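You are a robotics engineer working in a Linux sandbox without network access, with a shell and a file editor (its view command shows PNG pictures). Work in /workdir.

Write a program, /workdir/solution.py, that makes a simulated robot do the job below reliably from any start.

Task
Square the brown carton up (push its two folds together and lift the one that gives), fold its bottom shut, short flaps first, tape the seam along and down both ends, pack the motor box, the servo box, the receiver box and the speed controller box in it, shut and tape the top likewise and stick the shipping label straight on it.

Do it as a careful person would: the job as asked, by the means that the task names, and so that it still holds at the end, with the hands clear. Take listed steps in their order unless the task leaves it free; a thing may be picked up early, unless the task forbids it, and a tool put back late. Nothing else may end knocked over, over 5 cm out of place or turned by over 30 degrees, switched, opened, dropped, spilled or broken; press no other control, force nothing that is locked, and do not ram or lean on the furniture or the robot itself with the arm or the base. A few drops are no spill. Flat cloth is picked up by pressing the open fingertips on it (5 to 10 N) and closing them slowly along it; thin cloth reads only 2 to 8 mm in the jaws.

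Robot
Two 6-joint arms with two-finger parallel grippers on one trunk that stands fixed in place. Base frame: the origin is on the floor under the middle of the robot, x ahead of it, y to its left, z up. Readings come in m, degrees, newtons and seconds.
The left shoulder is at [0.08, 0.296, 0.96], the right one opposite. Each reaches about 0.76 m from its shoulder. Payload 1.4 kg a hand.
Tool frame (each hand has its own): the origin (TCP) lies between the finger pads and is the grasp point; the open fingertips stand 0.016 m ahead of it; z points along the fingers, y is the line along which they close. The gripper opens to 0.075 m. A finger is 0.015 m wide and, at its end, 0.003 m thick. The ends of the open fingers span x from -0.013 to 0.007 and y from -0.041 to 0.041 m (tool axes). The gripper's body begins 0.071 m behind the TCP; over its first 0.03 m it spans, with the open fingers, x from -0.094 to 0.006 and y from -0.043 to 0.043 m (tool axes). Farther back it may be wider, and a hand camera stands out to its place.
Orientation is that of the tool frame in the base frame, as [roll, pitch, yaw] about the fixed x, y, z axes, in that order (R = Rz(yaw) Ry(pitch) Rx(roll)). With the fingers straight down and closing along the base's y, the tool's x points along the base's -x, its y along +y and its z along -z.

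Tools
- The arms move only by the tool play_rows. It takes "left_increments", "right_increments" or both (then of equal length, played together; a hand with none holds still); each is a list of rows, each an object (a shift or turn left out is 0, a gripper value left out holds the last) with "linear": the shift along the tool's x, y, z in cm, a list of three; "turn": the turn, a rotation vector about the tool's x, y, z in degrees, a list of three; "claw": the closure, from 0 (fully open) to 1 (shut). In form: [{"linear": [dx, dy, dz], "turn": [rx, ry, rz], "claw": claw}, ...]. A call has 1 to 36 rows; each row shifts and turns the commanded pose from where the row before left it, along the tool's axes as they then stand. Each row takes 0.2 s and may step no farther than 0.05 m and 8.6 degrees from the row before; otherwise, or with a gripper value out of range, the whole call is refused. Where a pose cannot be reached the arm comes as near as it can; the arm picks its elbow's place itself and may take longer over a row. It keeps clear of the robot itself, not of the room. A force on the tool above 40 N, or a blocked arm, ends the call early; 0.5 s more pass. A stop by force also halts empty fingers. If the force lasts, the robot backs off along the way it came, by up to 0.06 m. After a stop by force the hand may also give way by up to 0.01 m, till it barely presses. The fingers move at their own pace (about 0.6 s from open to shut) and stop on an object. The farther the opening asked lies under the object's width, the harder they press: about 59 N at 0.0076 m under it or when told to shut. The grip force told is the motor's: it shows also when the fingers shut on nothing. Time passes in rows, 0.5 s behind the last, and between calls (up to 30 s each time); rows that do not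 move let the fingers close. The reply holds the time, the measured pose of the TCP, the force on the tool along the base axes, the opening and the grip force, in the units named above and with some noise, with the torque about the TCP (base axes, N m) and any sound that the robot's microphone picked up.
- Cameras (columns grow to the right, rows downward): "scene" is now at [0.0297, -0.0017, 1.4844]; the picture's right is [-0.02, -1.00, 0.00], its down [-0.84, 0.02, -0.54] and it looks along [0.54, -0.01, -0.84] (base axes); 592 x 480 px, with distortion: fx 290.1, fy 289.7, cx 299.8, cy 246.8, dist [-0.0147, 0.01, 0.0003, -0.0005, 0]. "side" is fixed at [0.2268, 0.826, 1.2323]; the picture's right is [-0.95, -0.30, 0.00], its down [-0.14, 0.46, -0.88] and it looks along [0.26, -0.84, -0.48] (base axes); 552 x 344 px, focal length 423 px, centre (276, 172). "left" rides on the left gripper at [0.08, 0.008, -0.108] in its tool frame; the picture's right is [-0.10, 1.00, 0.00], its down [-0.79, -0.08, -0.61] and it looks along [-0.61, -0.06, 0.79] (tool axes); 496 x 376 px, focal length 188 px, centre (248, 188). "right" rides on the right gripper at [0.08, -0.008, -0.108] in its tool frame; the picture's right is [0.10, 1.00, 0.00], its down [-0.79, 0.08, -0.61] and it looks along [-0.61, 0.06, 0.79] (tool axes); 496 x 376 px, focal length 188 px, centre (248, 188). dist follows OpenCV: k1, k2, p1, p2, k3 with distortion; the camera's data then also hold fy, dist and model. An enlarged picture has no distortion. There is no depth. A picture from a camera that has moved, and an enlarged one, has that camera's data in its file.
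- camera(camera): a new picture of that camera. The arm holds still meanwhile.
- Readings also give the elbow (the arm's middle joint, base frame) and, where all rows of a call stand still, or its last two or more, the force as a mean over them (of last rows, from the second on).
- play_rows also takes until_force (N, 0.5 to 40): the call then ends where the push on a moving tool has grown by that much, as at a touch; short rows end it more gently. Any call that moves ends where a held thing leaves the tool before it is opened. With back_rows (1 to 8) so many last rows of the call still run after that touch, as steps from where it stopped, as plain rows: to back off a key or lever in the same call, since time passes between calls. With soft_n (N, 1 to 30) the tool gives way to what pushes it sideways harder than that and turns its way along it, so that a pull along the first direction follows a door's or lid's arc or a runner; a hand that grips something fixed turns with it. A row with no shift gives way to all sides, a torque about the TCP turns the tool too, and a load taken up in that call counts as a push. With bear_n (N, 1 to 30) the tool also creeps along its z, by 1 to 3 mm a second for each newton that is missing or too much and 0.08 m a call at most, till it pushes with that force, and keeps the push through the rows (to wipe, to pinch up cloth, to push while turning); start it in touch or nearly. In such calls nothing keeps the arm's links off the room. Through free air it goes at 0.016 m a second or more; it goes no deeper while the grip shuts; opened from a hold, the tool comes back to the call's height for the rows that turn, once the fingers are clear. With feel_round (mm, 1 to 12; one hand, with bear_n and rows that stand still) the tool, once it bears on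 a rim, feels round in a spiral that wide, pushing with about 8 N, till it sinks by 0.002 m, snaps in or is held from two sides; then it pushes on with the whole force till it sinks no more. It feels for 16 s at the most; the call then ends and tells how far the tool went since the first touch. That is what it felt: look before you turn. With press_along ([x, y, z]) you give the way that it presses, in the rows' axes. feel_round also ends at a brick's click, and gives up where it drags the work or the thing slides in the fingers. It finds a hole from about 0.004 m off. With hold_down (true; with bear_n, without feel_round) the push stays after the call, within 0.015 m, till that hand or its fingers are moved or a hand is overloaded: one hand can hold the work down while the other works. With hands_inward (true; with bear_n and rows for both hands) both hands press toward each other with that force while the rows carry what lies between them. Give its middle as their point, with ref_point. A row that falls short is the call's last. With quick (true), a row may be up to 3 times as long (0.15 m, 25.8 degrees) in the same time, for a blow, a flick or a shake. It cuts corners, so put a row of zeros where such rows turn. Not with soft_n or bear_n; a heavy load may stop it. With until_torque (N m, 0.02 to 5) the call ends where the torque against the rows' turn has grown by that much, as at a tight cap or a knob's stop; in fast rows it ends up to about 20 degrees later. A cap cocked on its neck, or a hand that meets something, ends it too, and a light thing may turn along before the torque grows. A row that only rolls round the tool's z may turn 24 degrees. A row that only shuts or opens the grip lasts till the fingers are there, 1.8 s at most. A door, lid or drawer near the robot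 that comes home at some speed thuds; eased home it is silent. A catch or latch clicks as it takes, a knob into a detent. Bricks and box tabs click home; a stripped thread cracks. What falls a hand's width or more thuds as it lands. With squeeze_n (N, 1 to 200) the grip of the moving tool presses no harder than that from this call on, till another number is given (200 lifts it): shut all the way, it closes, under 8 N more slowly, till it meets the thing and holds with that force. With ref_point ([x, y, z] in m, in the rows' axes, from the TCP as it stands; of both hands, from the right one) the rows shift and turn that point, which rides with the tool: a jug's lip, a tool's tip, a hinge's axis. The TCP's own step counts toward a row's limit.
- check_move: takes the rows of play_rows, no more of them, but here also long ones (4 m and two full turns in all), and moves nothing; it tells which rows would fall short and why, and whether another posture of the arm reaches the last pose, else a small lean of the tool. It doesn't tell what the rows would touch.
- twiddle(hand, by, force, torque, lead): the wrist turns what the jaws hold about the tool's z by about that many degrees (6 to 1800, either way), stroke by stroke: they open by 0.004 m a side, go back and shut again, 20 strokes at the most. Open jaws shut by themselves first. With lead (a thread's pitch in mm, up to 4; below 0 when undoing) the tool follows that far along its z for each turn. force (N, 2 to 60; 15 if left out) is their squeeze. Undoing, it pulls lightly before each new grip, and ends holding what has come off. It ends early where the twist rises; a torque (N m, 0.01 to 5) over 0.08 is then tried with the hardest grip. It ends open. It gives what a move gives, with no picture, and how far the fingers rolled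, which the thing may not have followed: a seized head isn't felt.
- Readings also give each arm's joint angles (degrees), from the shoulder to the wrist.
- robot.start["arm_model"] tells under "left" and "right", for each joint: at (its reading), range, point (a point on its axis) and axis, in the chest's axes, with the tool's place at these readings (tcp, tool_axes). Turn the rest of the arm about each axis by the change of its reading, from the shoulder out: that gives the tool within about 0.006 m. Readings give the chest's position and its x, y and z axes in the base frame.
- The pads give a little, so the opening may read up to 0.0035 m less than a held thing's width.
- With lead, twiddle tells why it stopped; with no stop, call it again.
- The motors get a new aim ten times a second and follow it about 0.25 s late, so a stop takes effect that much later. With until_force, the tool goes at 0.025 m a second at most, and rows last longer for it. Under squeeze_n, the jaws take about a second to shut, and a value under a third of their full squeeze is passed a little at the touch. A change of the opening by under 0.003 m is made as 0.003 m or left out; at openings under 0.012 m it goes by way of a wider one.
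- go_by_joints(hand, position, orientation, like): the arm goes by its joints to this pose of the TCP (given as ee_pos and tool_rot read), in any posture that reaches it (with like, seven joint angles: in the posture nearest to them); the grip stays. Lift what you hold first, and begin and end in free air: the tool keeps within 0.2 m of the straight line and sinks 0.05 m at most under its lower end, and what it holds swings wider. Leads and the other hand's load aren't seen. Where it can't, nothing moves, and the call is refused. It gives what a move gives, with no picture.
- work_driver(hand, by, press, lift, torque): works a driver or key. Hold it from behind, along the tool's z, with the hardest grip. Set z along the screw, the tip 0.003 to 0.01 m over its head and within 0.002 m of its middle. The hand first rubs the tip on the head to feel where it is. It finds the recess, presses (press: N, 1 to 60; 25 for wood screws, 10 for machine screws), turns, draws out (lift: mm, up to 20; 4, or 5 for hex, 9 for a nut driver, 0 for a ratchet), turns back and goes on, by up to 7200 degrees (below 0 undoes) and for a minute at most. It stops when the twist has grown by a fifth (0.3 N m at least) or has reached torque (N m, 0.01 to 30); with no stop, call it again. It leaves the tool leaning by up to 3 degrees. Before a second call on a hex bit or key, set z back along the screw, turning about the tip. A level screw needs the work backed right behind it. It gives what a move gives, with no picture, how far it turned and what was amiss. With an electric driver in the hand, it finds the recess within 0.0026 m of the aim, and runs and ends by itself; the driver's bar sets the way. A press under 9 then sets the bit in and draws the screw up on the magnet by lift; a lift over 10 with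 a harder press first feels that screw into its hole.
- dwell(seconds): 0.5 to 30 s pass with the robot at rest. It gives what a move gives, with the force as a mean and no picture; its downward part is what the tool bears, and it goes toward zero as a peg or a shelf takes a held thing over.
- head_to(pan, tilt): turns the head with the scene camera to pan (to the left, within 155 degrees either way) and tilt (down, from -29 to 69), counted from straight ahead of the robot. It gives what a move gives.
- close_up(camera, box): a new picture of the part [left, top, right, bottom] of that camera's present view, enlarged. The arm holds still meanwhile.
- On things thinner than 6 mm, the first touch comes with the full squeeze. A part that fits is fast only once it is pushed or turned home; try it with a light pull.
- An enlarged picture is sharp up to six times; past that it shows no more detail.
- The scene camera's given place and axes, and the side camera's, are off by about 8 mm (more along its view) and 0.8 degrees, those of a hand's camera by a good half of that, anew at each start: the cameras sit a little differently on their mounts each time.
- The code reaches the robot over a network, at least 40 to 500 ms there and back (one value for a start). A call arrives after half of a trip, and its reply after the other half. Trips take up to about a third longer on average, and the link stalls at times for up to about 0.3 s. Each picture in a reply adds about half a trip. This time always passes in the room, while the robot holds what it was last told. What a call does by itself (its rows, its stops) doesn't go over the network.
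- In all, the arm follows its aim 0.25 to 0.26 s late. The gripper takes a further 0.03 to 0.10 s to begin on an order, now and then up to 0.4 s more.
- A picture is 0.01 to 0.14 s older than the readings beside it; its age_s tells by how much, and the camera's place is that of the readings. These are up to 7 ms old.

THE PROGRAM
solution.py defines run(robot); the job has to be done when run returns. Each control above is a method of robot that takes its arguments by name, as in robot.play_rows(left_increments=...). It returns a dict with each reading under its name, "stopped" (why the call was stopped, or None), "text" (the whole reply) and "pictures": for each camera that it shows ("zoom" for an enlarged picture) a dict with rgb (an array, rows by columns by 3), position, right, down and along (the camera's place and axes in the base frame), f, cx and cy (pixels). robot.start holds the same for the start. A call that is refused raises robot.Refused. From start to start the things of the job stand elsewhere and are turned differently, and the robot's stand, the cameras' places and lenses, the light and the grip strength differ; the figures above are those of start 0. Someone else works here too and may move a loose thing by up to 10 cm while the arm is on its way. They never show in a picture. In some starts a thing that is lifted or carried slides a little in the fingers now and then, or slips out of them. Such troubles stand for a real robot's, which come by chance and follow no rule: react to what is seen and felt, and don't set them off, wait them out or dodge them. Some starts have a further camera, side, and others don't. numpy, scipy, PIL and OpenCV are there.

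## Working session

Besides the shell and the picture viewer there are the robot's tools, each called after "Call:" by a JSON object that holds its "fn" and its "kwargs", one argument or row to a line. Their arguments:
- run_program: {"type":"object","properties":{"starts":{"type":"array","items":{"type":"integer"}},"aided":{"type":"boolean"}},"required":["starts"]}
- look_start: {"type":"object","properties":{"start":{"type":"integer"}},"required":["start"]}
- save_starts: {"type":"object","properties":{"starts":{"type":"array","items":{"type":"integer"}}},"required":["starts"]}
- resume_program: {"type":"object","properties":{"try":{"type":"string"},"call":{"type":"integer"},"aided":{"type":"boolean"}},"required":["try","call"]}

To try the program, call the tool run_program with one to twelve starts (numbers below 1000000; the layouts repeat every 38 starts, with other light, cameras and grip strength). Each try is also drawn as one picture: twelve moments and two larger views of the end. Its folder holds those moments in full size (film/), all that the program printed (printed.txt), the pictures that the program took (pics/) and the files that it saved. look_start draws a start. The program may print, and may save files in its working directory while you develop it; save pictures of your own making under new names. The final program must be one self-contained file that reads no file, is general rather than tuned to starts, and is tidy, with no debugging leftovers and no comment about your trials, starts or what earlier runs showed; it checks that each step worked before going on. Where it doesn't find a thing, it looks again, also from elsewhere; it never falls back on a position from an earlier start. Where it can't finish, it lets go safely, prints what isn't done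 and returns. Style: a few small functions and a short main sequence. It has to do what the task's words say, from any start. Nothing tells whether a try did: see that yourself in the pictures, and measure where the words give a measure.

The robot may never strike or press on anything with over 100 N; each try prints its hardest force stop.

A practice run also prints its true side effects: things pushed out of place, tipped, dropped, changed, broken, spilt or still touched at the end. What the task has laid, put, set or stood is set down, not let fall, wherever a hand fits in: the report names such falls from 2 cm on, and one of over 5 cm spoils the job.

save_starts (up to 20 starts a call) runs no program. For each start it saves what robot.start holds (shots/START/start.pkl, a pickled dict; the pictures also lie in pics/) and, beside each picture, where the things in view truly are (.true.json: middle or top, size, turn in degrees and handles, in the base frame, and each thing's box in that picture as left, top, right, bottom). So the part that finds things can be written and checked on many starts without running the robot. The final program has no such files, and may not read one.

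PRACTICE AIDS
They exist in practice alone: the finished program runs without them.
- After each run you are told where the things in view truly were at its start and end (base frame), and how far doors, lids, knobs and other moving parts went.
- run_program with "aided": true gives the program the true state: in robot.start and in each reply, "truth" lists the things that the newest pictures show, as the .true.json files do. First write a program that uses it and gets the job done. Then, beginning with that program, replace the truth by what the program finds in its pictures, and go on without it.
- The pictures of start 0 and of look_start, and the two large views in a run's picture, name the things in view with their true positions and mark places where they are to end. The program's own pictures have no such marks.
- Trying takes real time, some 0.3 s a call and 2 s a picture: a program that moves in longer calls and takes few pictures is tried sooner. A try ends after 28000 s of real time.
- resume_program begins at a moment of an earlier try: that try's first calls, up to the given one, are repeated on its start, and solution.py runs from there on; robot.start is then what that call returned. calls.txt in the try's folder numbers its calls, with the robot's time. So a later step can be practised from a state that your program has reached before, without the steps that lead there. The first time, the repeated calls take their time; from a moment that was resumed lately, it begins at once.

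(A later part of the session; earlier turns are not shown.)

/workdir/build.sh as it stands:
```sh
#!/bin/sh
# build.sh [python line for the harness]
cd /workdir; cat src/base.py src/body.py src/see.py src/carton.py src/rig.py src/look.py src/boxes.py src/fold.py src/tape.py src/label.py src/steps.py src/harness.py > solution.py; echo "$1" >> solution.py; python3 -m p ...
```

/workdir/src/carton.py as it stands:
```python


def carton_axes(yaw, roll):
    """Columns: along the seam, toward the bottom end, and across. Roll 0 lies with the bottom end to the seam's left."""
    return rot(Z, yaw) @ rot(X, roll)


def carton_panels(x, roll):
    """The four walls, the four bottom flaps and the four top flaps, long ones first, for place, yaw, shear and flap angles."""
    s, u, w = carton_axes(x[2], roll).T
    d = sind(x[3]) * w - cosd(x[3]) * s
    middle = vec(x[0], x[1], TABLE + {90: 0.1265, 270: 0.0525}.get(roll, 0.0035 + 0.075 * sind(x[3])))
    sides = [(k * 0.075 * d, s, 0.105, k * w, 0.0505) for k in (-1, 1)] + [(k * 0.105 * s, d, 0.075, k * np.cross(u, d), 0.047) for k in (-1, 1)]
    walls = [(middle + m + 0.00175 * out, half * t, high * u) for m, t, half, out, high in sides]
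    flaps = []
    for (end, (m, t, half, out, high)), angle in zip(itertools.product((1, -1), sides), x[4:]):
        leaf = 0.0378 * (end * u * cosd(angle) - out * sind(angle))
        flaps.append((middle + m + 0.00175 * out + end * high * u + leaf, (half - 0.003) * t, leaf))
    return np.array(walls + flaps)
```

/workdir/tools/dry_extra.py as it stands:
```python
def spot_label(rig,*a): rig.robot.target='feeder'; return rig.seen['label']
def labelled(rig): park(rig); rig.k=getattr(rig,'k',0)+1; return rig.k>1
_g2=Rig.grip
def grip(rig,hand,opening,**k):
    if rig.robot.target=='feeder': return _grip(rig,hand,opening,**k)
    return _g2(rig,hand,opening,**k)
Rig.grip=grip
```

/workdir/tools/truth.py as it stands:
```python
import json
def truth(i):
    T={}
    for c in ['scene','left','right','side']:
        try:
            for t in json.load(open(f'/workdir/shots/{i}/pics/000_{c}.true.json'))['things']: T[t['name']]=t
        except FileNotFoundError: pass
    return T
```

```bash
cd /workdir; cat src/boxes.py src/harness.py
```

```text
def back_off(rig):
    """Takes both hands away from whatever they touch."""
    for hand in HANDS:
        p, R = rig.pose(hand)
        ways = [(p + d, R) for d in (0.05 * unit(Z - R[:, 2]), 0.04 * Z, -0.04 * R[:, 2])]
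        if rig.room(hand)(rig.joints(hand, (p, R)))[0] < 0.02:
            rig.move({hand: [max(ways, key=lambda pose: rig.ease(hand, [pose]))]}, step=0.015)


def persist(rig, done, act, what, tries=4):
    """Acts till a thing is seen to be done."""
    for attempt in range(tries + 1):
        try:
            if done():
                return
            if attempt < tries:
                act()
        except Trouble as trouble:
            print("Once more, since %s." % trouble)
            let_go(rig)
    raise Trouble(what)


def let_go(rig):
    """Backs off, and puts what a hand still holds back where it came from."""
    back_off(rig)
    for hand in list(rig.taken):
        if rig.gap(hand) > 0.005:
            set_down(rig, hand, rig.taken[hand])
        release(rig, hand, 0)


def must(rig, ways, **options):
    if not rig.move(ways, **options):
        raise Trouble("a hand was stopped")


def box_grip(block, lean, along=0.0, tilt=0.0):
    middle, axes, half = block
    return at(middle + (half[2] - 0.015) * Z + along * axes[:, 0], axes @ rot(X, tilt) @ rot(Y, -lean) @ DOWN)


def box_balls(block):
    middle, axes, half = block
    return np.column_stack([middle + np.vstack([CUBE, CUBE * (0, 1, 1)]) * (half - 0.01) @ axes.T, np.full(16, 0.012)])


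def grip_ease(rig, hand, name, block, *way):
    pose = box_grip(block, *way)
    return rig.ease(hand, [up(pose, 0.002), up(pose, 0.03), up(pose, 0.07)], 2 * block[2][1] + 0.02, [name, OTHER[hand]])


def best_grip(rig, hand, name, block, ways=None):
    """The easiest way (heading, lean, offset, tilt) for a hand to take a box, or None. A box taken askew turns in the jaws."""
    middle, axes, half = block
    skews = [0] if ways else [0, -14, 14, -28, 28]
    ways = ways or [(lean, along, tilt) for tilt in (0, -10, 10, -20, 20) for along in (0, 0.02 - half[0]) for lean in (0, 10, 20, 30, 40, 45, 50)]
    best, found = -9, None
    for way, skew, turn in itertools.product(ways, skews, (0, 180)):
        cost = way[0] / 400 - 10 * way[1] + abs(way[2]) / 40 + abs(skew) / 50
        if 1 - cost > best:
            room = grip_ease(rig, hand, name, (middle, axes @ rot(Z, turn + skew), half), *way)
            if room > 0.001 and min(room / 0.007, 1) - cost > best:
                best, found = min(room / 0.007, 1) - cost, (heading(axes[:, 0]) + turn + skew, *way)
    return found


def take_box(rig, hand, name, yaw, *way):
    """Picks a box up, after a last look with the hand's own camera."""
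    middle, axes, half = rig.seen[name]
    rig.travel(hand, up(box_grip((middle, rot(Z, yaw), half), *way), 0.07), opening=min(2 * half[1] + 0.024, OPEN))
    found = spot_box(rig.picture(hand, middle, 0.12), name, middle[2] - half[2])
    block = found and (vec(*found[0][:2], middle[2]), rot(Z, yaw + wrap(heading(found[1][:, 0]) - heading(axes[:, 0]), 90)), half)
    if found is None or np.linalg.norm(found[0] - middle) > 0.03 or grip_ease(rig, hand, name, block, *way) < -0.008:
        raise Trouble("the %s has been moved" % name)
    pose, held, balls = box_grip(block, *way), box_grip(block, *way[:2]), box_balls(block)
    pick_up(rig, hand, name, pose, np.column_stack([(balls[:, :3] - held[0]) @ held[1], balls[:, 3]]), 2 * half[1] - 0.001, GENTLE)
    must(rig, {hand: [up(pose, 0.06)]}, step=0.02)
    check_hold(rig, hand, name, *way[:2], 0.02)


def check_hold(rig, hand, name, lean, along, slack):
    """Looks at the box in the fingers, and tells how far along its length it lies from where it should."""
    (p, R), half = rig.pose(hand), rig.seen[name][2]
    place, turn = box_grip((np.zeros(3), LEVEL, half), lean, along)
    axes = R @ turn.T
    slide = spot_slide(rig.picture(hand), name, (p - axes @ place, axes, half))
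    if slide is None or abs(slide) > slack:
        raise Trouble("the %s lies badly in the fingers" % name)
    return slide


def release(rig, hand, by):
    rig.weight[hand], rig.load[hand] = (0.0, TIP), ()
    rig.taken.pop(hand, None)
    rig.grip(hand, min(rig.gap(hand) + by, OPEN), squeeze_n=FULL)


def set_down(rig, hand, pose):
    rig.travel(hand, up(pose, 0.07), [up(pose, 0.03)])
    rig.settle({hand: up(pose, 0.03)})
    rig.move({hand: [up(rig.aim(hand), -0.03)]}, step=0.012)
    release(rig, hand, 0.016)
    rig.move({hand: [up(rig.aim(hand), 0.07)]}, step=0.025)


def pick_up(rig, hand, name, pose, balls, width, squeeze):
    """Comes down on a thing from just over it, and grips it. balls: its shape in the tool's axes."""
    must(rig, {hand: [up(pose, 0.04)]})
    rig.settle({hand: up(pose, 0.04)})
    must(rig, {hand: [up(rig.aim(hand), -0.04)]}, step=0.012, until_force=20)
    rig.grip(hand, 0, squeeze_n=squeeze)
    if abs(rig.gap(hand) - width) > 0.008:
        release(rig, hand, 0.02)
        raise Trouble("the %s is not in the fingers" % name)
    rig.things.pop(name, None)
    rig.load[hand], rig.taken[hand] = balls, pose


def free_spots(rig, hand, name, wish, suits):
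    """Blocks where the hand can set a box down with room round it, and the lean that it needs, the nearest to a wish first."""
    half = rig.seen[name][2]
    others = [block for other, parts in rig.things.items() if other not in (name, "table") for block in parts]
    for spot in table_spots(rig, wish, 0.035):
        if clearance(np.r_[spot + 0.02 * Z, half[1]][None], others) > 0.02:
            pan = heading(spot - vec(0.06, 0.3 * SIDE[hand], 0))
            for turn in (0, -30, 30, -60, 60):
                block = spot + half[2] * Z, rot(Z, pan + turn), half
                if clearance(box_balls(block), others) > 0.02 and suits(block):
                    yield block


def shift_box(rig, name, wishes):
    """Moves a box on the table. wishes: a hand, where it would best put the box, and a test of the place, in the order preferred."""
    for (hand, wish, suits), ways in itertools.product(wishes, (None, [(40, 0.0, 0)])):
        grip = best_grip(rig, hand, name, rig.seen[name], ways)
        for block in free_spots(rig, hand, name, wish, suits) if grip else ():
            if grip_ease(rig, hand, name, block, *grip[1:3]) > 0.001:
                park(rig, [OTHER[hand]])
                take_box(rig, hand, name, *grip)
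                set_down(rig, hand, box_grip(block, *grip[1:3]))
                return note(rig, name, block)


def rolling_place(rig):
    return vec(max(0.405, rig.edges[0] + 0.085), 0.03)


def squaring_room(rig, x, but=()):
    """The room that the flat carton, with a hand at each fold, has at a place."""
    tips = min(rig.ease(hand, [pose], 0, ["table", "carton", OTHER[hand], *but]) for hand, pose in fold_tips(x, 0.02).items())
    fixed = rig.things["feeder"] + rig.things["tape gun"] + rig.things["card"]
    return min(tips, clearance(np.column_stack([flat_rim(x), np.zeros(len(flat_rim(x)))]), fixed))


def flat_goal(rig):
    """The values of the flat carton at the nearest place where it can be squared."""
    near = max(0.355, rig.edges[0] + 0.075)
    goals = [np.r_[x, y, 90, rig.carton[3:]] for x in np.arange(near, max(near, 0.42) + 0.001, 0.01) for y in np.arange(-0.08, 0.09, 0.01)]
    return max(goals, key=lambda x: min(squaring_room(rig, x, BOXES), 0.022) - 0.02 * np.linalg.norm(x[:2] - rig.carton[:2]))


def flat_rim(x):
    grid = np.array(list(itertools.product(np.linspace(-0.18, 0.18, 10), np.linspace(-0.127, 0.127, 8), [0])))
    return vec(x[0], x[1], TABLE + 0.004) + grid @ rot(Z, x[2]).T


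def work_space(rig):
    """Blocks that the carton and the hands need on the table."""
    goal = flat_goal(rig)
    way = [rig.carton + (goal - rig.carton) * t for t in np.linspace(0.25, 1, 4)]
    blocks = [(vec(*x[:2], TABLE), rot(Z, x[2]), vec(0.19, 0.135, 0.1)) for x in way]
    blocks.append((vec(goal[0] + 0.025, goal[1] - 0.215, TABLE), LEVEL, vec(0.095, 0.11, 0.1)))
    return blocks + [(vec(*place, TABLE), rot(Z, t), vec(0.175, 0.075, 0.1)) for t in (0, 45, 90, 135) for place in (rolling_place(rig), rig.station)]


def clear_table(rig):
    """Moves the boxes that are in the way, or that only the left hand reaches, to the right."""
    def in_reach(block, name, ways=None):
        return best_grip(rig, "right", name, block, ways or [(lean, 0.0, 0) for lean in (10, 30, 50)])

    def aside(block, by=0.0):
        return clearance(box_balls(block), space) > by

    def astray():
        park(rig)
        blocks = {name: find(rig, name) for name in BOXES}
        return [name for name, block in blocks.items() if not aside(block) or not best_grip(rig, "right", name, block)]

    def shift():
        for name in astray():
            if shift_box(rig, name, [("right", vec(0.36, -0.34), lambda block: aside(block, 0.012) and in_reach(block, name)),
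                                     ("left", vec(0.45, -0.2), lambda block: in_reach(block, name))]):
                return
    choose_station(rig)
    space = work_space(rig)
    persist(rig, lambda: not astray(), shift, "there is no room for the carton", 9)


# ---------------- development only ----------------
import pickle, glob, traceback, time, os
np.set_printoptions(precision=4, suppress=True, linewidth=200, legacy='1.25')
class H: calls = 0; album = []; truth = {}; fresh = {}; tag = ''; logs = {}; verbose = False; staged = 0; moves = []
import builtins
LOG = []
def print(*a):
    line = ' '.join(str(x) for x in a); LOG.append(line); open('log.txt', 'a').write(line + '\n')
    if globals().get('LOUD') or 'FAILED' in line or 'Once more' in line or 'Not done' in line: builtins.print(line[:300])
class Spy:
    def __init__(s, robot): s.robot, s.start, s.Refused = robot, robot.start, robot.Refused
    def __getattr__(s, name):
        def call(**kw):
            H.calls += 1
            r = getattr(s.robot, name)(**kw)
            if r.get('pictures'):
                H.fresh = {t['name']: t for t in r.get('truth') or []}; H.truth.update(H.fresh)
            elif 'clock' in r:
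                H.clock = r['clock']
                extra = [l[:130] for l in r['text'].split('\n') if l and not l.startswith(('left_', 'right_', 'chest', 'head', 'clock', 'left joints', 'right joints', 'stops so far', 'hardest press'))]
                if extra: print('   #%d' % H.calls, H.tag, *extra)
            return r
        return call
def say(*a): print('   #%d' % H.calls, *[np.round(x, 4) if isinstance(x, (float, np.ndarray)) else x for x in a])
_picture = Rig.picture
def picture(rig, camera, place=None, half=None):
    pic = _picture(rig, camera, place, half)
    H.album.append(dict(tag=H.tag, call=H.calls, camera=camera, truth=H.fresh, pic=dict(pic, rgb=cv2.imencode('.jpg', pic['rgb'][..., ::-1], [1, 97])[1], shown=cv2.imencode('.png', pic['shown'])[1])))
    return pic
Rig.picture = picture
def spy_on(name, report):
    f = globals()[name]
    def g(*a, **k):
        r = f(*a, **k); report(r, *a, **k); return r
    globals()[name] = g
def r_note(r, rig, name, found):
    t = H.truth.get({'tape gun': 'red tape gun', 'label': 'shipping label'}.get(name, name))
    p = found[0] - (found[1] @ vec(0.1415, -0.0505, 0) if name == 'tape gun' else 0)
    if H.verbose or t and np.linalg.norm(p - t['centre']) > 0.005 and H.tag != 'calibrate':
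        say('note', name, p, t and (1000 * (p - t['centre'])).round(), t and round(wrap(heading(found[1][:, 0]) - t['yaw'] - 90 * (name == 'label'), 180)))
spy_on('note', r_note)
spy_on('adjust', lambda r, rig, s, t: H.logs.update(sightings=[(h, q, dict(p, rgb=None, shown=None), g, u) for h, q, p, g, u in s], touches=t, error=rig.error, mount=rig.mount))
def true_carton(shear):
    T = {n[13:]: t for n, t in H.fresh.items() if n.startswith('brown carton')}
    if '' not in T: return None
    th = ([T[k]['now'] for k in ('left wall', 'right wall') if k in T] + [180 - T[k]['now'] for k in ('back wall',) if k in T] + [np.nan])[0]
    return T[''], th, [T.get('%s %s flap' % (w, e), {}).get('now', np.nan) for e in ('bottom', 'top') for w in ('front', 'back', 'right', 'left')]
def ints(v): return ' '.join('?' if np.isnan(a) else '%d' % round(a) for a in v)
def r_fit(r, rig, edges, reach, turn, free=(), rolls=None):
    share, x, roll = r
    if reach == 0.01: return
    t = true_carton(x[3]); H.album[-1].update(expect=rig.carton.copy(), roll=rig.roll, fit=x, true=t, args=(reach, turn, free, rolls))
    if not H.verbose and H.tag in ('lay_straight',) and share > 0.08: return
    if reach == 0.11 and share > 0.025 and np.linalg.norm(x[:2] - rig.carton[:2]) < 0.008 and not H.verbose: return
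    err = t and carton_panels(x, roll)[0, 0] - t[0]['centre']
    say('carton' if reach != 0.11 else 'stays?', 'r%d' % roll, ints(x[:4] * (1000, 1000, 1, 1)), '|', ints(x[[k for k, _ in free if k > 3]]), 's%.2f' % share,
        *(['err', ints(np.r_[1000 * err, wrap(x[2] - t[0]['yaw'], 180), x[3] - t[1]])] + (['flaps', ints(t[2])] if np.isfinite(t[2]).any() else []) if t else []))
_move = Rig.move
def move(rig, ways, **k):
    if H.staged and len(ways) == 2 and H.calls < globals().get('UNTIL', 9999) or H.staged == 2:
        for i in range(max(map(len, ways.values()))):
            ok = _move(rig, {h: [w[min(i, len(w) - 1)]] for h, w in ways.items()}, **k)
            say(i, *[x for h in ways for x in (h[0], ints(1000 * rig.tip(h) - (0, 0, 720)), 'F', ints(rig.force(h)))])
            if not ok: break
    else: ok = _move(rig, ways, **k)
    H.moves.append((H.calls, H.tag, {h: (ways[h][-1], rig.pose(h), rig.force(h), rig.gap(h)) for h in ways}))
    return ok
Rig.move = move
spy_on('fit_carton', r_fit)
def snapshot(rig, k):
    pickle.dump(dict(step=k, calls=H.calls, rig={a: b for a, b in rig.__dict__.items() if a not in ('robot', 'reply', 'view')}, view=dict(rig.view, rgb=np.zeros(rig.view['rgb'].shape, bool)), truth=H.truth), open('snap%02d.pkl' % k, 'wb'))
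def run(robot):
    spy = Spy(robot); first = 0
    if 'RESUME' in globals() and robot.start.get('clock', 9) > 5:
        if 'left_ee_pos' not in robot.start: robot.start.update(spy.dwell(seconds=0.5))
        snap = pickle.load(open(glob.glob('/workdir/runs/%03d_start%d/snap%02d.pkl' % RESUME)[0], 'rb'))
        rig = Rig(spy); rig.__dict__.update(snap['rig']); rig.view = snap['view']; first = snap['step']; H.calls += snap['calls']; H.truth = snap['truth']
        rig.things['bench'] = side_bench(*rig.edges[:2])
    else: rig = Rig(spy)
    try:
        for k, step in list(enumerate(STEPS))[first:globals().get('LAST', 99)]:
            H.tag = step.__name__; t0 = time.process_time(); step(rig); snapshot(rig, k + 1)
            print('== %d %s done: call %d, clock %d, cpu %d' % (k + 1, H.tag, H.calls, H.clock, time.process_time() - t0))
    except Exception:
        print('FAILED in', H.tag, 'call', H.calls, ' | '.join(l.strip() for l in traceback.format_exc().split('\n')[-12:] if 'line' in l or 'Trouble' in l or 'Error' in l or 'Refused' in l).replace('File "/workdir/solution.py", ', ''))
    pickle.dump((H.album, dict(H.logs, moves=H.moves)), open('album.pkl', 'wb'))
def r_handle(r, pic, gun):
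    t = H.truth.get('red tape gun'); G = t and rot(Z, t['yaw'])
    say('handle', r and ints(1000 * (r[0] - gun[0] + (r[1] - gun[1]) @ GUN_BLOCKS[1][0])), r and t and ('err', ints(1000 * (r[0] + r[1] @ GUN_BLOCKS[1][0] - t['centre'] - G @ (GUN_BLOCKS[1][0] + (0.1415, -0.0505, 0))) @ G), round(wrap(heading(r[1][:, 0]) - t['yaw']), 1)))
spy_on('spot_handle', r_handle)
def r_roll(r, rig, shift, *legs):
    if H.verbose or globals().get('ROLLS'):
        (p, R), (top, s, n) = rig.pose('left'), stance(rig, HINGE[rig.roll] + 0.002); q = p + R @ in_hand(np.zeros(3)) - top; G = R @ gun_grip((np.zeros(3), LEVEL))[1].T
        say('roller', legs[-1][-1], 'at', ints(1000 * vec(q @ s, q @ n, q[2])), 'al', round(np.degrees(np.arctan2(-G[:, 0] @ s, -G[2, 0]))), 'shift', ints(1000 * shift), 'gap', round(1000 * rig.gap('left')))
_roll = roll_tape
def roll_tape(rig, shift, *legs):
    for leg in legs: _roll(rig, shift, leg); r_roll(None, rig, shift, leg)
def restore(rig, call, x=None, gun=False):
    A, L = pickle.load(open('/workdir/runs/%03d_start%d/album.pkl' % RESUME[:2], 'rb'))
    if x: expect(rig, vec(*x[:2]) / 1000, x[2])
    if gun: rig.weight['left'] = 4.0, in_hand(vec(-0.125, 0.04, 0)); rig.load['left'] = gun_balls(); rig.things.pop('tape gun', None); rig.taken['left'] = gun_grip(rig.rest)
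    for c, tag, m in L['moves']:
        for h in m:
            if c <= call: rig.sent[h] = rig.order(h, m[h][0]) if h == 'right' or c > call - 25 else rig.sent[h]
def peek(rig):
    rig.picture("scene", stance(rig, HINGE[rig.roll])[0], 0.2); t = true_carton(90); top, s, n = stance(rig)
    if t: say('peek', ints(1000 * (vec(*t[0]['centre']) - carton_panels(rig.carton, rig.roll)[0, 0]) @ np.column_stack([s, n])), 'yaw', wrap(t[0]['yaw'] - rig.carton[2], 180).round(), 'flaps', ints(t[2]))


spy_on('spot_slide', lambda r, pic, name, block: (r is None or abs(r) > 0.005) and say('slide', name, r, name in H.fresh and ints(1000 * (vec(*H.fresh[name]['centre']) - block[0]) @ block[1])))
_bare = bare_spots
def bare_spots(rig, pic, line):
    r = _bare(rig, pic, line); H.album[-1]['line'] = line
    if r and r < 12: say('bare', r, 'of', len(line))
    return r
def r_picture(r, rig, camera, *a):
    t = H.fresh.get('red tape gun')
    if t and rig.weight['left'][0]:
        p, R = rig.pose('left'); say('gun in hand', ints(1000 * (vec(*t['centre']) - p) @ R))
_picture2 = Rig.picture
def picture2(rig, *a):
    r = _picture2(rig, *a); r_picture(r, rig, *a); return r
Rig.picture = picture2
def r_labelled(r, rig):
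    t = H.fresh.get('shipping label'); top, s, n = stance(rig)
    if r and t: say('label at', ints(1000 * (vec(*t['centre']) - top) @ np.column_stack([s, n])), t['centre'][2], 'turn', round(wrap(t['yaw'] - H.fresh['brown carton']['yaw'], 90), 1))
spy_on('labelled', r_labelled)
```

```bash
cd /workdir; cat src/see.py; sleep 150; cat /tmp/dry.out
```

```text
def project(pic, points):
    d = np.atleast_2d(points) - pic["position"]
    return np.stack([d @ pic["right"], d @ pic["down"]], axis=-1) * pic["f"] / np.maximum(d @ pic["along"], 1e-3)[..., None] + (pic["cx"], pic["cy"])


def cast(pic, pixels, height, normal=Z):
    """Where the rays through pixels meet a plane."""
    uv = (np.atleast_2d(pixels) - (pic["cx"], pic["cy"])) / pic["f"]
    rays = pic["along"] + uv[:, :1] * pic["right"] + uv[:, 1:] * pic["down"]
    return pic["position"] + rays * ((height - pic["position"] @ normal) / (rays @ normal))[:, None]


def pixel_size(pic, place):
    return (place - pic["position"]) @ pic["along"] / pic["f"]


def frame_round(pic, place, half):
    """The part of a picture (left, top, right, bottom) that shows this much to each side of a place."""
    size, middle = vec(*pic["rgb"].shape[1::-1]), project(pic, place)[0]
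    reach = half / pixel_size(pic, place) * vec(1, 0.85)
    return np.r_[np.clip(middle - reach, 0, size - 16), np.clip(middle + reach, 16, size)].astype(int)


def cropped(pic, place, half):
    left, top, right, bottom = frame_round(pic, place, half)
    return dict(pic, cx=pic["cx"] - left, cy=pic["cy"] - top, **{key: pic[key][top:bottom, left:right] for key in ("rgb", "shown")})


def colours(rgb):
    """Hue in degrees, saturation and brightness."""
    return np.moveaxis(cv2.cvtColor(cv2.GaussianBlur(rgb.astype(np.float32) / 255, (0, 0), 0.7), cv2.COLOR_RGB2HSV), -1, 0)


def cleaned(mask, close, cut):
    mask = cv2.morphologyEx(mask.astype(np.uint8), cv2.MORPH_CLOSE, cv2.getStructuringElement(cv2.MORPH_ELLIPSE, (int(close) | 1,) * 2))
    return cv2.morphologyEx(mask, cv2.MORPH_OPEN, cv2.getStructuringElement(cv2.MORPH_ELLIPSE, (int(cut) | 1,) * 2))


def outlines(mask, least):
    """Convex outlines of a mask's patches of at least so many pixels, the largest first."""
    found = sorted(cv2.findContours(mask, cv2.RETR_EXTERNAL, cv2.CHAIN_APPROX_SIMPLE)[0], key=cv2.contourArea, reverse=True)
    return [cv2.convexHull(c)[:, 0] + 0.5 for c in found[:5] if cv2.contourArea(c) > least]


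def whole(pic, outline):
    """Whether a patch stays clear of the picture's borders."""
    return outline.min() > 2 and (outline.max(axis=0) < vec(*pic["shown"].shape[::-1]) - 2).all()


def coloured(pic, hue, spread, fullness, brightness=0.1):
    h, s, v = colours(pic["rgb"])
    return cleaned(cleaned((np.abs(wrap(h - hue)) < spread) & (s > fullness) & (v > brightness), 1, 3), 5, 3)


def covered(pic, corners):
    """The mask of what the hull of these corners covers."""
    return cv2.fillConvexPoly(np.zeros_like(pic["shown"]), cv2.convexHull(np.int32(16 * (corners - 0.5))), 1, cv2.LINE_8, 4) * pic["shown"]


def overlap(pic, panels, outline):
    """How well a convex thing's panels and a patch's outline cover each other, from 0 to 1."""
    corners = np.concatenate([panels[:, 0] + i * panels[:, 1] + j * panels[:, 2] for i in (-1, 1) for j in (-1, 1)])
    thing, patch = covered(pic, project(pic, corners)), covered(pic, outline)
    return (thing & patch).sum() / max((thing | patch).sum(), 1)


class Edges:
    """A picture's edges by direction, to which things made of flat panels (middle and two half sides) are fitted."""

    def __init__(self, pic, place):
        self.pic, mm = pic, 0.001 / pixel_size(pic, place)

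        def blurred(image, width):
            return cv2.GaussianBlur(image, (0, 0), max(width * mm, 0.6))
        logs = np.log(blurred(pic["rgb"].astype(np.float32), 0.9) + 15) @ np.float32([(0, 0, 1.5), (1, -2, -1.5), (0, 2, 0)])
        down, right = np.gradient((logs - blurred(logs, 4)) * np.float32(mm), axis=(0, 1))
        a, b = (down * down - right * right).sum(axis=2), (2 * down * right).sum(axis=2)
        scale = cv2.dilate(np.hypot(a, b), np.ones((int(5 * mm) | 1,) * 2)) + FAINT ** 2
        lines = [np.float32(np.maximum(a * cosd(2 * t) - b * sind(2 * t), 0) / scale) for t in range(0, 180, 15)]
        shown = cv2.erode(pic["shown"], np.ones((3, 3)))
        self.maps = [np.array([(np.hypot(1, width) * (blurred(m, width) - blurred(m, 9)) - UNSEEN) * shown for m in lines], np.float32) for width in (3.2, 1.7, 0.8)]

    def samples(self, panels, step=0.01):
        """Points on the panels' visible edges, and the piece of edge that each stands for."""
        middles, u, v = np.moveaxis(panels, 1, 0)
        starts, sides = np.concatenate([middles - u - v, middles - u + v] + [middles - u - v, middles + u - v]), 2 * np.concatenate([u, u, v, v])
        counts = np.ceil(np.linalg.norm(sides, axis=1) / step - 1e-6).astype(int)
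        pieces = np.repeat(sides / counts[:, None], counts, axis=0)
        points = np.repeat(starts, counts, axis=0) + pieces * np.concatenate([np.arange(n) + 0.5 for n in counts])[:, None]
        normals, rays = np.cross(u, v), self.pic["position"] - points
        rays /= np.linalg.norm(rays, axis=1)[:, None]
        depth = ((middles * normals).sum(axis=1) - points @ normals.T) / (rays @ normals.T + 1e-12)
        inside = [np.abs(points @ w.T + depth * (rays @ w.T) - (middles * w).sum(axis=1)) < (w * w).sum(axis=1) for w in (u, v)]
        seen = ~((depth > 0.0015) & inside[0] & inside[1]).any(axis=1)
        return points[seen], pieces[seen]

    def strokes(self, points, pieces, level):
        """The direction class and the length in the picture of each piece, shared among pieces that cover each other."""
        uv, size = project(self.pic, points), pixel_size(self.pic, points.mean(axis=0))
        run = (project(self.pic, points + pieces) - uv) @ (1, 1j) + 1e-6
        pairs = cKDTree(uv).query_pairs(np.abs(run).max(), output_type="ndarray")
        i, j = np.vstack([pairs, pairs[:, ::-1]]).T
        apart = (uv[i] - uv[j]) @ (1, 1j) * np.abs(run[j]) / run[j]
        cover = np.exp(-(apart.imag * size / (0.005, 0.0035, 0.003)[level]) ** 2) * np.maximum(1 - np.abs(apart.real / run[j]), 0) * np.cos(np.angle(run[i] / run[j])) ** 16
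        return np.rint(np.angle(run, deg=True) / 15).astype(int) % 12, np.abs(run) * size / (1 + np.bincount(i, cover, len(run)))

    def support(self, points, pieces, level, shifts):
        """The length of edge that the picture bears out, less what it does not, for each shift."""
        way, lengths = self.strokes(points, pieces, level)
        u, v = np.moveaxis(project(self.pic, points + shifts[:, None]).astype(int), -1, 0)
        maps = self.maps[level]
        inside = (u >= 0) & (u < maps.shape[2]) & (v >= 0) & (v < maps.shape[1])
        return (maps[way, v * inside, u * inside] * inside) @ lengths

    def slide(self, shape, x, reach, step, yaws, level):
        """Poses near x (place, yaw, further values) with their support, the best first."""
        line = np.arange(-int(reach / step), int(reach / step) + 1) * step
        shifts = np.stack(np.meshgrid(line, line, 0), axis=-1).reshape(-1, 3)
        found = []
        for yaw in yaws:
            turned = np.r_[x[:2], x[2] + yaw, x[3:]]
            scores = self.support(*self.samples(shape(turned), (0.02, 0.01, 0.006)[level]), level, shifts)
            found.append((scores.max(), np.r_[x[:2] + shifts[scores.argmax(), :2], turned[2:]]))
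        return sorted(found, key=lambda f: -f[0])

    def fit(self, shape, starts, reach, turn, free=()):
        """The values that fit shape(x) best, their support and its share of the edges. free: index and trial values."""
        grain = np.degrees(0.014 / np.linalg.norm(np.ptp(self.samples(shape(starts[0]))[0], axis=0)))
        found = []
        for _, x in [best for x in starts for best in self.slide(shape, x, reach, 0.005, np.arange(-turn, turn + grain, grain), 0)[:3 - (len(starts) > 1)]]:
            for level, step in ((1, 0.0025), (1, 0.0015), (2, 0.0007)):
                for index, values in free:
                    trials = [np.r_[x[:index], value, x[index + 1:]] for value in values if step > 0.002 or abs(value - x[index]) < 13]
                    x = max((self.slide(shape, trial, 3.1 * step, step, [0], level)[0] for trial in trials), key=lambda f: f[0])[1]
                score, x = self.slide(shape, x, 3.1 * step, step, np.linspace(-1, 1, 7) * grain * step / 0.0025, level)[0]
            found.append((score, x))
        score, x = max(found, key=lambda f: f[0])
        return x, score, score / self.strokes(*self.samples(shape(x)), 2)[1].sum()


def faces(middle, axes, half):
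    """A block's six panels."""
    sides = (axes * half).T
    return np.array([(middle + k * sides[i], sides[i - 1], sides[i - 2]) for i in range(3) for k in (-1, 1)])


def spot_table(pic):
    """The table's front, right and left edges, and the block that the leaning instruction card takes up."""
    xs, ys = np.arange(0.14, 0.95, 0.004), np.arange(-0.7, 0.85, 0.004)
    uv = project(pic, np.stack(np.meshgrid(xs, ys, TABLE, indexing="ij"), axis=-1)[:, :, 0]).astype(np.float32) - 0.5
    h, s, v = colours(cv2.remap(pic["rgb"], uv, None, cv2.INTER_LINEAR))
    wood = (np.abs(h - 38) < 18) & (s > 0.22)
    light = np.median(v[wood & (v > 0.3)])
    wood = cleaned(wood & (v > 0.55 * light), 3, 9)
    front = np.median(xs[wood[:, np.abs(ys - 0.1) < 0.4].argmax(axis=0)])
    rows = wood[(xs > front + 0.02) & (xs < front + 0.25)]
    right, left = np.percentile(ys[rows.argmax(axis=1)], 40), np.percentile(ys[::-1][rows[:, ::-1].argmax(axis=1)], 60)
    paper = cleaned((s < 0.2) & (v > 0.75 * light) & (xs > front + 0.3)[:, None] & (ys > right), 3, 5)
    for outline in outlines(paper, 1500)[:1]:
        hull = np.column_stack([xs[0] + 0.004 * outline[:, 1], ys[0] + 0.004 * outline[:, 0], 0 * outline[:, 0]])
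        hull = hull[np.argsort(hull[:, 1])]
        yaw = min(np.arange(-25, 26.0), key=lambda t: -(hull - hull.mean(axis=0)).dot(rot(Z, t)[:, 0]).min())
        axes = rot(Z, yaw)
        local = hull @ axes
        foot = local[local[:, 0] < local[:, 0].min() + 0.03]
        middle = axes @ vec(foot[:, 0].min() + 0.075, (foot[:, 1].min() + foot[:, 1].max()) / 2, TABLE + 0.12)
        return (front, right, left), (middle, axes @ rot(Y, 31), vec(0.012, np.ptp(foot[:, 1]) / 2 + 0.01, 0.15))


def spot_box(pic, name, floor=TABLE):
    """A box as a block, its x axis along the longer level side, whichever face it lies on."""
    half, colour = BOXES[name]
    _, s, v = colours(pic["rgb"])
    found = [(0.06, None)]
    for outline in outlines(coloured(pic, *colour), 60):
        patch = covered(pic, outline) > 0
        printed = (patch & (s < 0.35) & (v > 0.45)).sum() > 0.02 * patch.sum()
        middle = cast(pic, (outline.min(axis=0) + outline.max(axis=0)) / 2, floor + half[2])[0]
        if not (printed and whole(pic, outline) and 0.0012 < cv2.contourArea(np.float32(outline)) * pixel_size(pic, middle) ** 2 < 0.011):
            continue
        edges = Edges(cropped(pic, middle, 0.09), middle)
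        for order, doubt in (((0, 1, 2), 1), ((0, 2, 1), 0.8), ((1, 2, 0), 0.8)):
            sizes = vec(*half)[list(order)]

            def block(x):
                return vec(x[0], x[1], floor + sizes[2]), rot(Z, x[2]), sizes
            x, _, share = edges.fit(lambda x: faces(*block(x)), [vec(*middle[:2], 0)], 0.016, 90)
            found.append((doubt * share * overlap(pic, faces(*block(x)), outline), block(x)))
    return max(found, key=lambda f: f[0])[1]


def spot_slide(pic, name, block):
    """How far along its length a held box lies from a block, if it lies that way at all."""
    (middle, axes, half), pic = block, dict(pic, shown=np.ones_like(pic["shown"]))
    fits = [(overlap(pic, faces(middle + by * axes[:, 0], axes, half), outline), by)
            for outline in outlines(coloured(pic, *BOXES[name][1]), 200) for by in np.arange(-0.06, 0.061, 0.002)]
    return max(fits + [(0.5, None)], key=lambda f: f[0])[1]


def spot_label(pic, height=FEEDER_TOP):
    """The label's middle and its axes, x along its length and away from the robot."""
    _, s, v = colours(pic["rgb"])
    paper = (s < 0.2) & (v > 0.6 * np.percentile(v * (s < 0.2), 99.7))
    mm = 0.001 / np.clip(pixel_size(pic, cast(pic, vec(*v.shape[::-1]) / 2, height)[0]), 0.0002, 0.003)

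    def sheet(x):
        return np.array([(vec(x[0], x[1], height), *(rot(Z, x[2]) * LABEL).T[:2])])
    for outline in outlines(cleaned(paper, 7 * mm, 14 * mm), 3000 * mm * mm):
        rim = cast(pic, outline, height)
        if whole(pic, outline) and 0.006 < cv2.contourArea(np.float32(rim[:, :2])) < 0.011:
            middle = (rim.min(axis=0) + rim.max(axis=0)) / 2
            x = Edges(cropped(pic, middle, 0.11), middle).fit(sheet, [vec(*middle[:2], 0)], 0.016, 90)[0]
            place, axes = sheet(x)[0, 0], rot(Z, wrap(x[2], 180))
            beside = covered(pic, project(pic, place + CUBE * (0.035, 0.05, 0) @ axes.T)) > covered(pic, project(pic, place + CUBE * (0.06, 0.043, 0) @ axes.T))
            if overlap(pic, sheet(x), outline) > 0.75 and paper[beside].sum() < 0.15 * beside.sum():
                return place, axes


def spot_gun(pic):
    """The roller's place and the axes of the tape gun as it lies on its side, from its red hub and handle."""
    red = coloured(pic, 0, 13, 0.4)
    for outline in outlines(red, 100):
        rim = np.float32(cast(pic, outline, TABLE + 0.058)[:, :2] * 1000)
        hub, radius = cv2.minEnclosingCircle(rim)
        hub = vec(hub[0] / 1000, hub[1] / 1000, TABLE + 0.029)
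        spokes = cast(pic, np.argwhere(red)[:, ::-1] + 0.5, hub[2]) - hub
        handle = spokes[np.abs(np.linalg.norm(spokes, axis=1) - 0.15) < 0.022]
        if abs(radius - 35) < 4 and cv2.contourArea(rim) > 2.7 * radius ** 2 and len(handle) * pixel_size(pic, hub) ** 2 > 0.0005:
            axes = rot(Z, heading(-np.median(handle, axis=0)) - 10.8)
            return hub - axes @ HUB_PLACE, axes


def spot_handle(pic, gun):
    """The tape gun's pose from the outline of its red handle in a close picture, if that lies about where it is expected."""
    offset, half = GUN_BLOCKS[1]
    middle = gun[0] + gun[1] @ offset

    def moved(x):
        return middle + vec(x[0], x[1], 0) / 400, gun[1] @ rot(Z, x[2])

    def misfit(x, patch):
        place, axes = moved(x)
        bar = cv2.convexHull(np.float32(project(pic, place + (CUBE * half) @ axes.T)))
        common = cv2.intersectConvexConvex(bar, patch)[0]
        return -common / (cv2.contourArea(bar) + cv2.contourArea(patch) - common)
    for outline in outlines(coloured(pic, 0, 9, 0.4), 300):
        fits = [minimize(misfit, start, (np.float32(outline),), "Nelder-Mead", options={"initial_simplex": start + 2 * np.eye(4, 3)})
                for start in 5.0 * CUBE[::2] * (1, 1, 0)]
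        best = min(fits, key=lambda fit: fit.fun)
        if best.fun < -0.75 and np.abs(best.x).max() < 14:
            place, axes = moved(best.x)
            return place - axes @ offset, axes


def spot_fingertips(pic, pose, gap, reach):
    """The pixels of the two fingertips, dark against the table, within this many millimetres of where the pose has them."""
    rgb = cv2.GaussianBlur(pic["rgb"], (0, 0), 0.8).astype(np.float32)
    dark = np.clip((200 - 3 * rgb.max(axis=2) + 2 * rgb.min(axis=2)) / 80, 0, 1)
    mm = 0.001 / pixel_size(pic, pose[0])
    r, n, slack = int(20 * mm), int(reach * mm), int(2.5 * mm)
    tips, scores = [], []
    for side in (-1, 1):
        uv = project(pic, pose[0] + ((FINGER + gap / 2 * Y) * (1, side, 1)) @ pose[1].T)
        tip = uv[:4].mean(axis=0)
        shape = cv2.fillConvexPoly(np.zeros((2 * r + 1,) * 2, np.uint8), cv2.convexHull(np.int32(16 * (uv - tip + r))), 255, cv2.LINE_AA, 4)
        near = np.exp(-(np.hypot(*np.mgrid[-r:r + 1, -r:r + 1]) / 0.7 / np.linalg.norm(uv[4:].mean(axis=0) - tip)) ** 4)
        rim = np.float32((shape - cv2.GaussianBlur(np.float32(shape), (0, 0), 1.5 * mm)) * near)
        rim /= np.where(rim > 0, rim[rim > 0].sum(), -rim[rim < 0].sum())
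        scores.append(cv2.matchTemplate(cv2.getRectSubPix(dark, (2 * (r + n) + 1,) * 2, tuple(tip - 0.5)), rim, cv2.TM_CCORR))
        tips.append(tip)
    grid = np.stack(np.meshgrid(*[np.arange(-n, n + 1)] * 2), axis=-1)
    both = grid.reshape(-1, 2)[sum(cv2.dilate(score, np.ones((2 * slack + 1,) * 2)) for score in scores).argmax()]
    scores = [score * (np.abs(grid - both).max(axis=-1) <= slack) for score in scores]
    if min(score.max() for score in scores) > 0.45:
        return np.array([tip + np.average(grid, (0, 1), np.maximum(score - 0.93 * score.max(), 0)) for tip, score in zip(tips, scores)])
1 calls 357 cpu 14 4 tape_seam:arms -1(start_strip/roll_tape) tape_seam:arms -3(start_strip/roll_tape)
0 calls 371 cpu 16 5 tape_seam:arms -1(start_strip/roll_tape) tape_seam:arms -3(start_strip/roll_tape)
2 calls 353 cpu 11 4 tape_seam:arms 0(start_strip/roll_tape) tape_seam:arms -2(start_strip/roll_tape)
3 calls 337 cpu 9 3 tape_seam:arms -1(start_strip/roll_tape) tape_seam:arms -3(start_strip/roll_tape)
4 calls 343 cpu 12 3 tape_seam:arms -1(start_strip/roll_tape) tape_seam:arms -3(start_strip/roll_tape)
5 calls 366 cpu 16 5 tape_seam:arms -1(start_strip/roll_tape) tape_seam:arms -3(start_strip/roll_tape)
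6 calls 342 cpu 13 3 tape_seam:arms -1(start_strip/roll_tape) tape_seam:arms -3(start_strip/roll_tape)
7 calls 341 cpu 11 3 tape_seam:arms -1(start_strip/roll_tape) tape_seam:arms -3(start_strip/roll_tape)
8 calls 354 cpu 11 4 tape_seam:arms -1(start_strip/roll_tape) tape_seam:arms -3(start_strip/roll_tape)
9 calls 366 cpu 13 5 tape_seam:arms -1(start_strip/roll_tape) tape_seam:arms -3(start_strip/roll_tape)
10 calls 331 cpu 12 2 tape_seam:arms -1(start_strip/roll_tape) tape_seam:arms -3(start_strip/roll_tape)
11 calls 357 cpu 14 4 tape_seam:arms -1(start_strip/roll_tape) tape_seam:arms -3(start_strip/roll_tape)
13 calls 354 cpu 12 4 tape_seam:arms -1(start_strip/roll_tape) tape_seam:arms -3(start_strip/roll_tape)
12 calls 380 cpu 21 6 tape_seam:arms -1(start_strip/roll_tape) tape_seam:arms -3(start_strip/roll_tape)
15 calls 324 cpu 9 2 tape_seam:arms -1(start_strip/roll_tape) tape_seam:arms -3(start_strip/roll_tape)
14 calls 353 cpu 20 4 tape_seam:arms -1(start_strip/roll_tape) pack:bench 1(take_box/pick_up) tape_seam:arms -3(start_strip/roll_tape)
17 calls 342 cpu 11 3 tape_seam:arms 0(start_strip/roll_tape) tape_seam:arms -2(start_strip/roll_tape)
16 calls 389 cpu 17 7 tape_seam:arms -1(start_strip/roll_tape) tape_seam:arms -3(start_strip/roll_tape)
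19 calls 329 cpu 10 2 tape_seam:arms -1(start_strip/roll_tape) tape_seam:arms -3(start_strip/roll_tape)
18 calls 341 cpu 12 3 tape_seam:arms -1(start_strip/roll_tape) tape_seam:arms -3(start_strip/roll_tape)
20 calls 341 cpu 10 3 tape_seam:arms -1(start_strip/roll_tape) tape_seam:arms -3(start_strip/roll_tape)
21 calls 389 cpu 14 7 tape_seam:arms -1(start_strip/roll_tape) tape_seam:arms -3(start_strip/roll_tape)
```

```bash
cd /workdir; sleep 120; tail -n 16 /tmp/dry.out | cut -c1-200; pgrep -f dry.py; ./build.sh "ROLLS=1"
```

```text
22 calls 329 cpu 10 2 tape_seam:arms -1(start_strip/roll_tape) tape_seam:arms -3(start_strip/roll_tape)
24 calls 358 cpu 13 4 tape_seam:arms -1(start_strip/roll_tape) tape_seam:arms -3(start_strip/roll_tape)
23 calls 380 cpu 20 6 tape_seam:arms -1(start_strip/roll_tape) tape_seam:arms -3(start_strip/roll_tape)
26 calls 330 cpu 11 2 tape_seam:arms -1(start_strip/roll_tape) pack:servo  0(take_box/pick_up) tape_seam:arms -3(start_strip/roll_tape)
25 calls 365 cpu 21 5 tape_seam:arms -1(start_strip/roll_tape) tape_seam:arms -3(start_strip/roll_tape)
27 calls 342 cpu 11 3 tape_seam:arms -1(start_strip/roll_tape) tape_seam:arms -3(start_strip/roll_tape)
28 calls 353 cpu 11 4 tape_seam:arms -1(start_strip/roll_tape) tape_seam:arms -3(start_strip/roll_tape)
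29 calls 390 cpu 14 7 tape_seam:arms -1(start_strip/roll_tape) tape_seam:arms -3(start_strip/roll_tape)
30 calls 377 cpu 11 6 tape_seam:arms -1(start_strip/roll_tape) tape_seam:arms -3(start_strip/roll_tape)
31 calls 341 cpu 10 3 tape_seam:arms -1(start_strip/roll_tape) tape_seam:arms -3(start_strip/roll_tape)
32 calls 331 cpu 10 2 tape_seam:arms -1(start_strip/roll_tape) pack:motor  1(take_box/pick_up) tape_seam:arms -3(start_strip/roll_tape)
33 calls 344 cpu 10 3 tape_seam:arms -1(start_strip/roll_tape) tape_seam:arms -3(start_strip/roll_tape)
35 calls 353 cpu 12 4 tape_seam:arms -1(start_strip/roll_tape) tape_seam:arms -3(start_strip/roll_tape)
34 calls 369 cpu 24 5 tape_seam:arms -1(start_strip/roll_tape) tape_seam:arms -3(start_strip/roll_tape)
36 calls 330 cpu 11 2 tape_seam:arms -1(start_strip/roll_tape) tape_seam:arms -3(start_strip/roll_tape)
37 calls 340 cpu 11 3 tape_seam:arms -1(start_strip/roll_tape) tape_seam:arms -3(start_strip/roll_tape)
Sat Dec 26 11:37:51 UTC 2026
```

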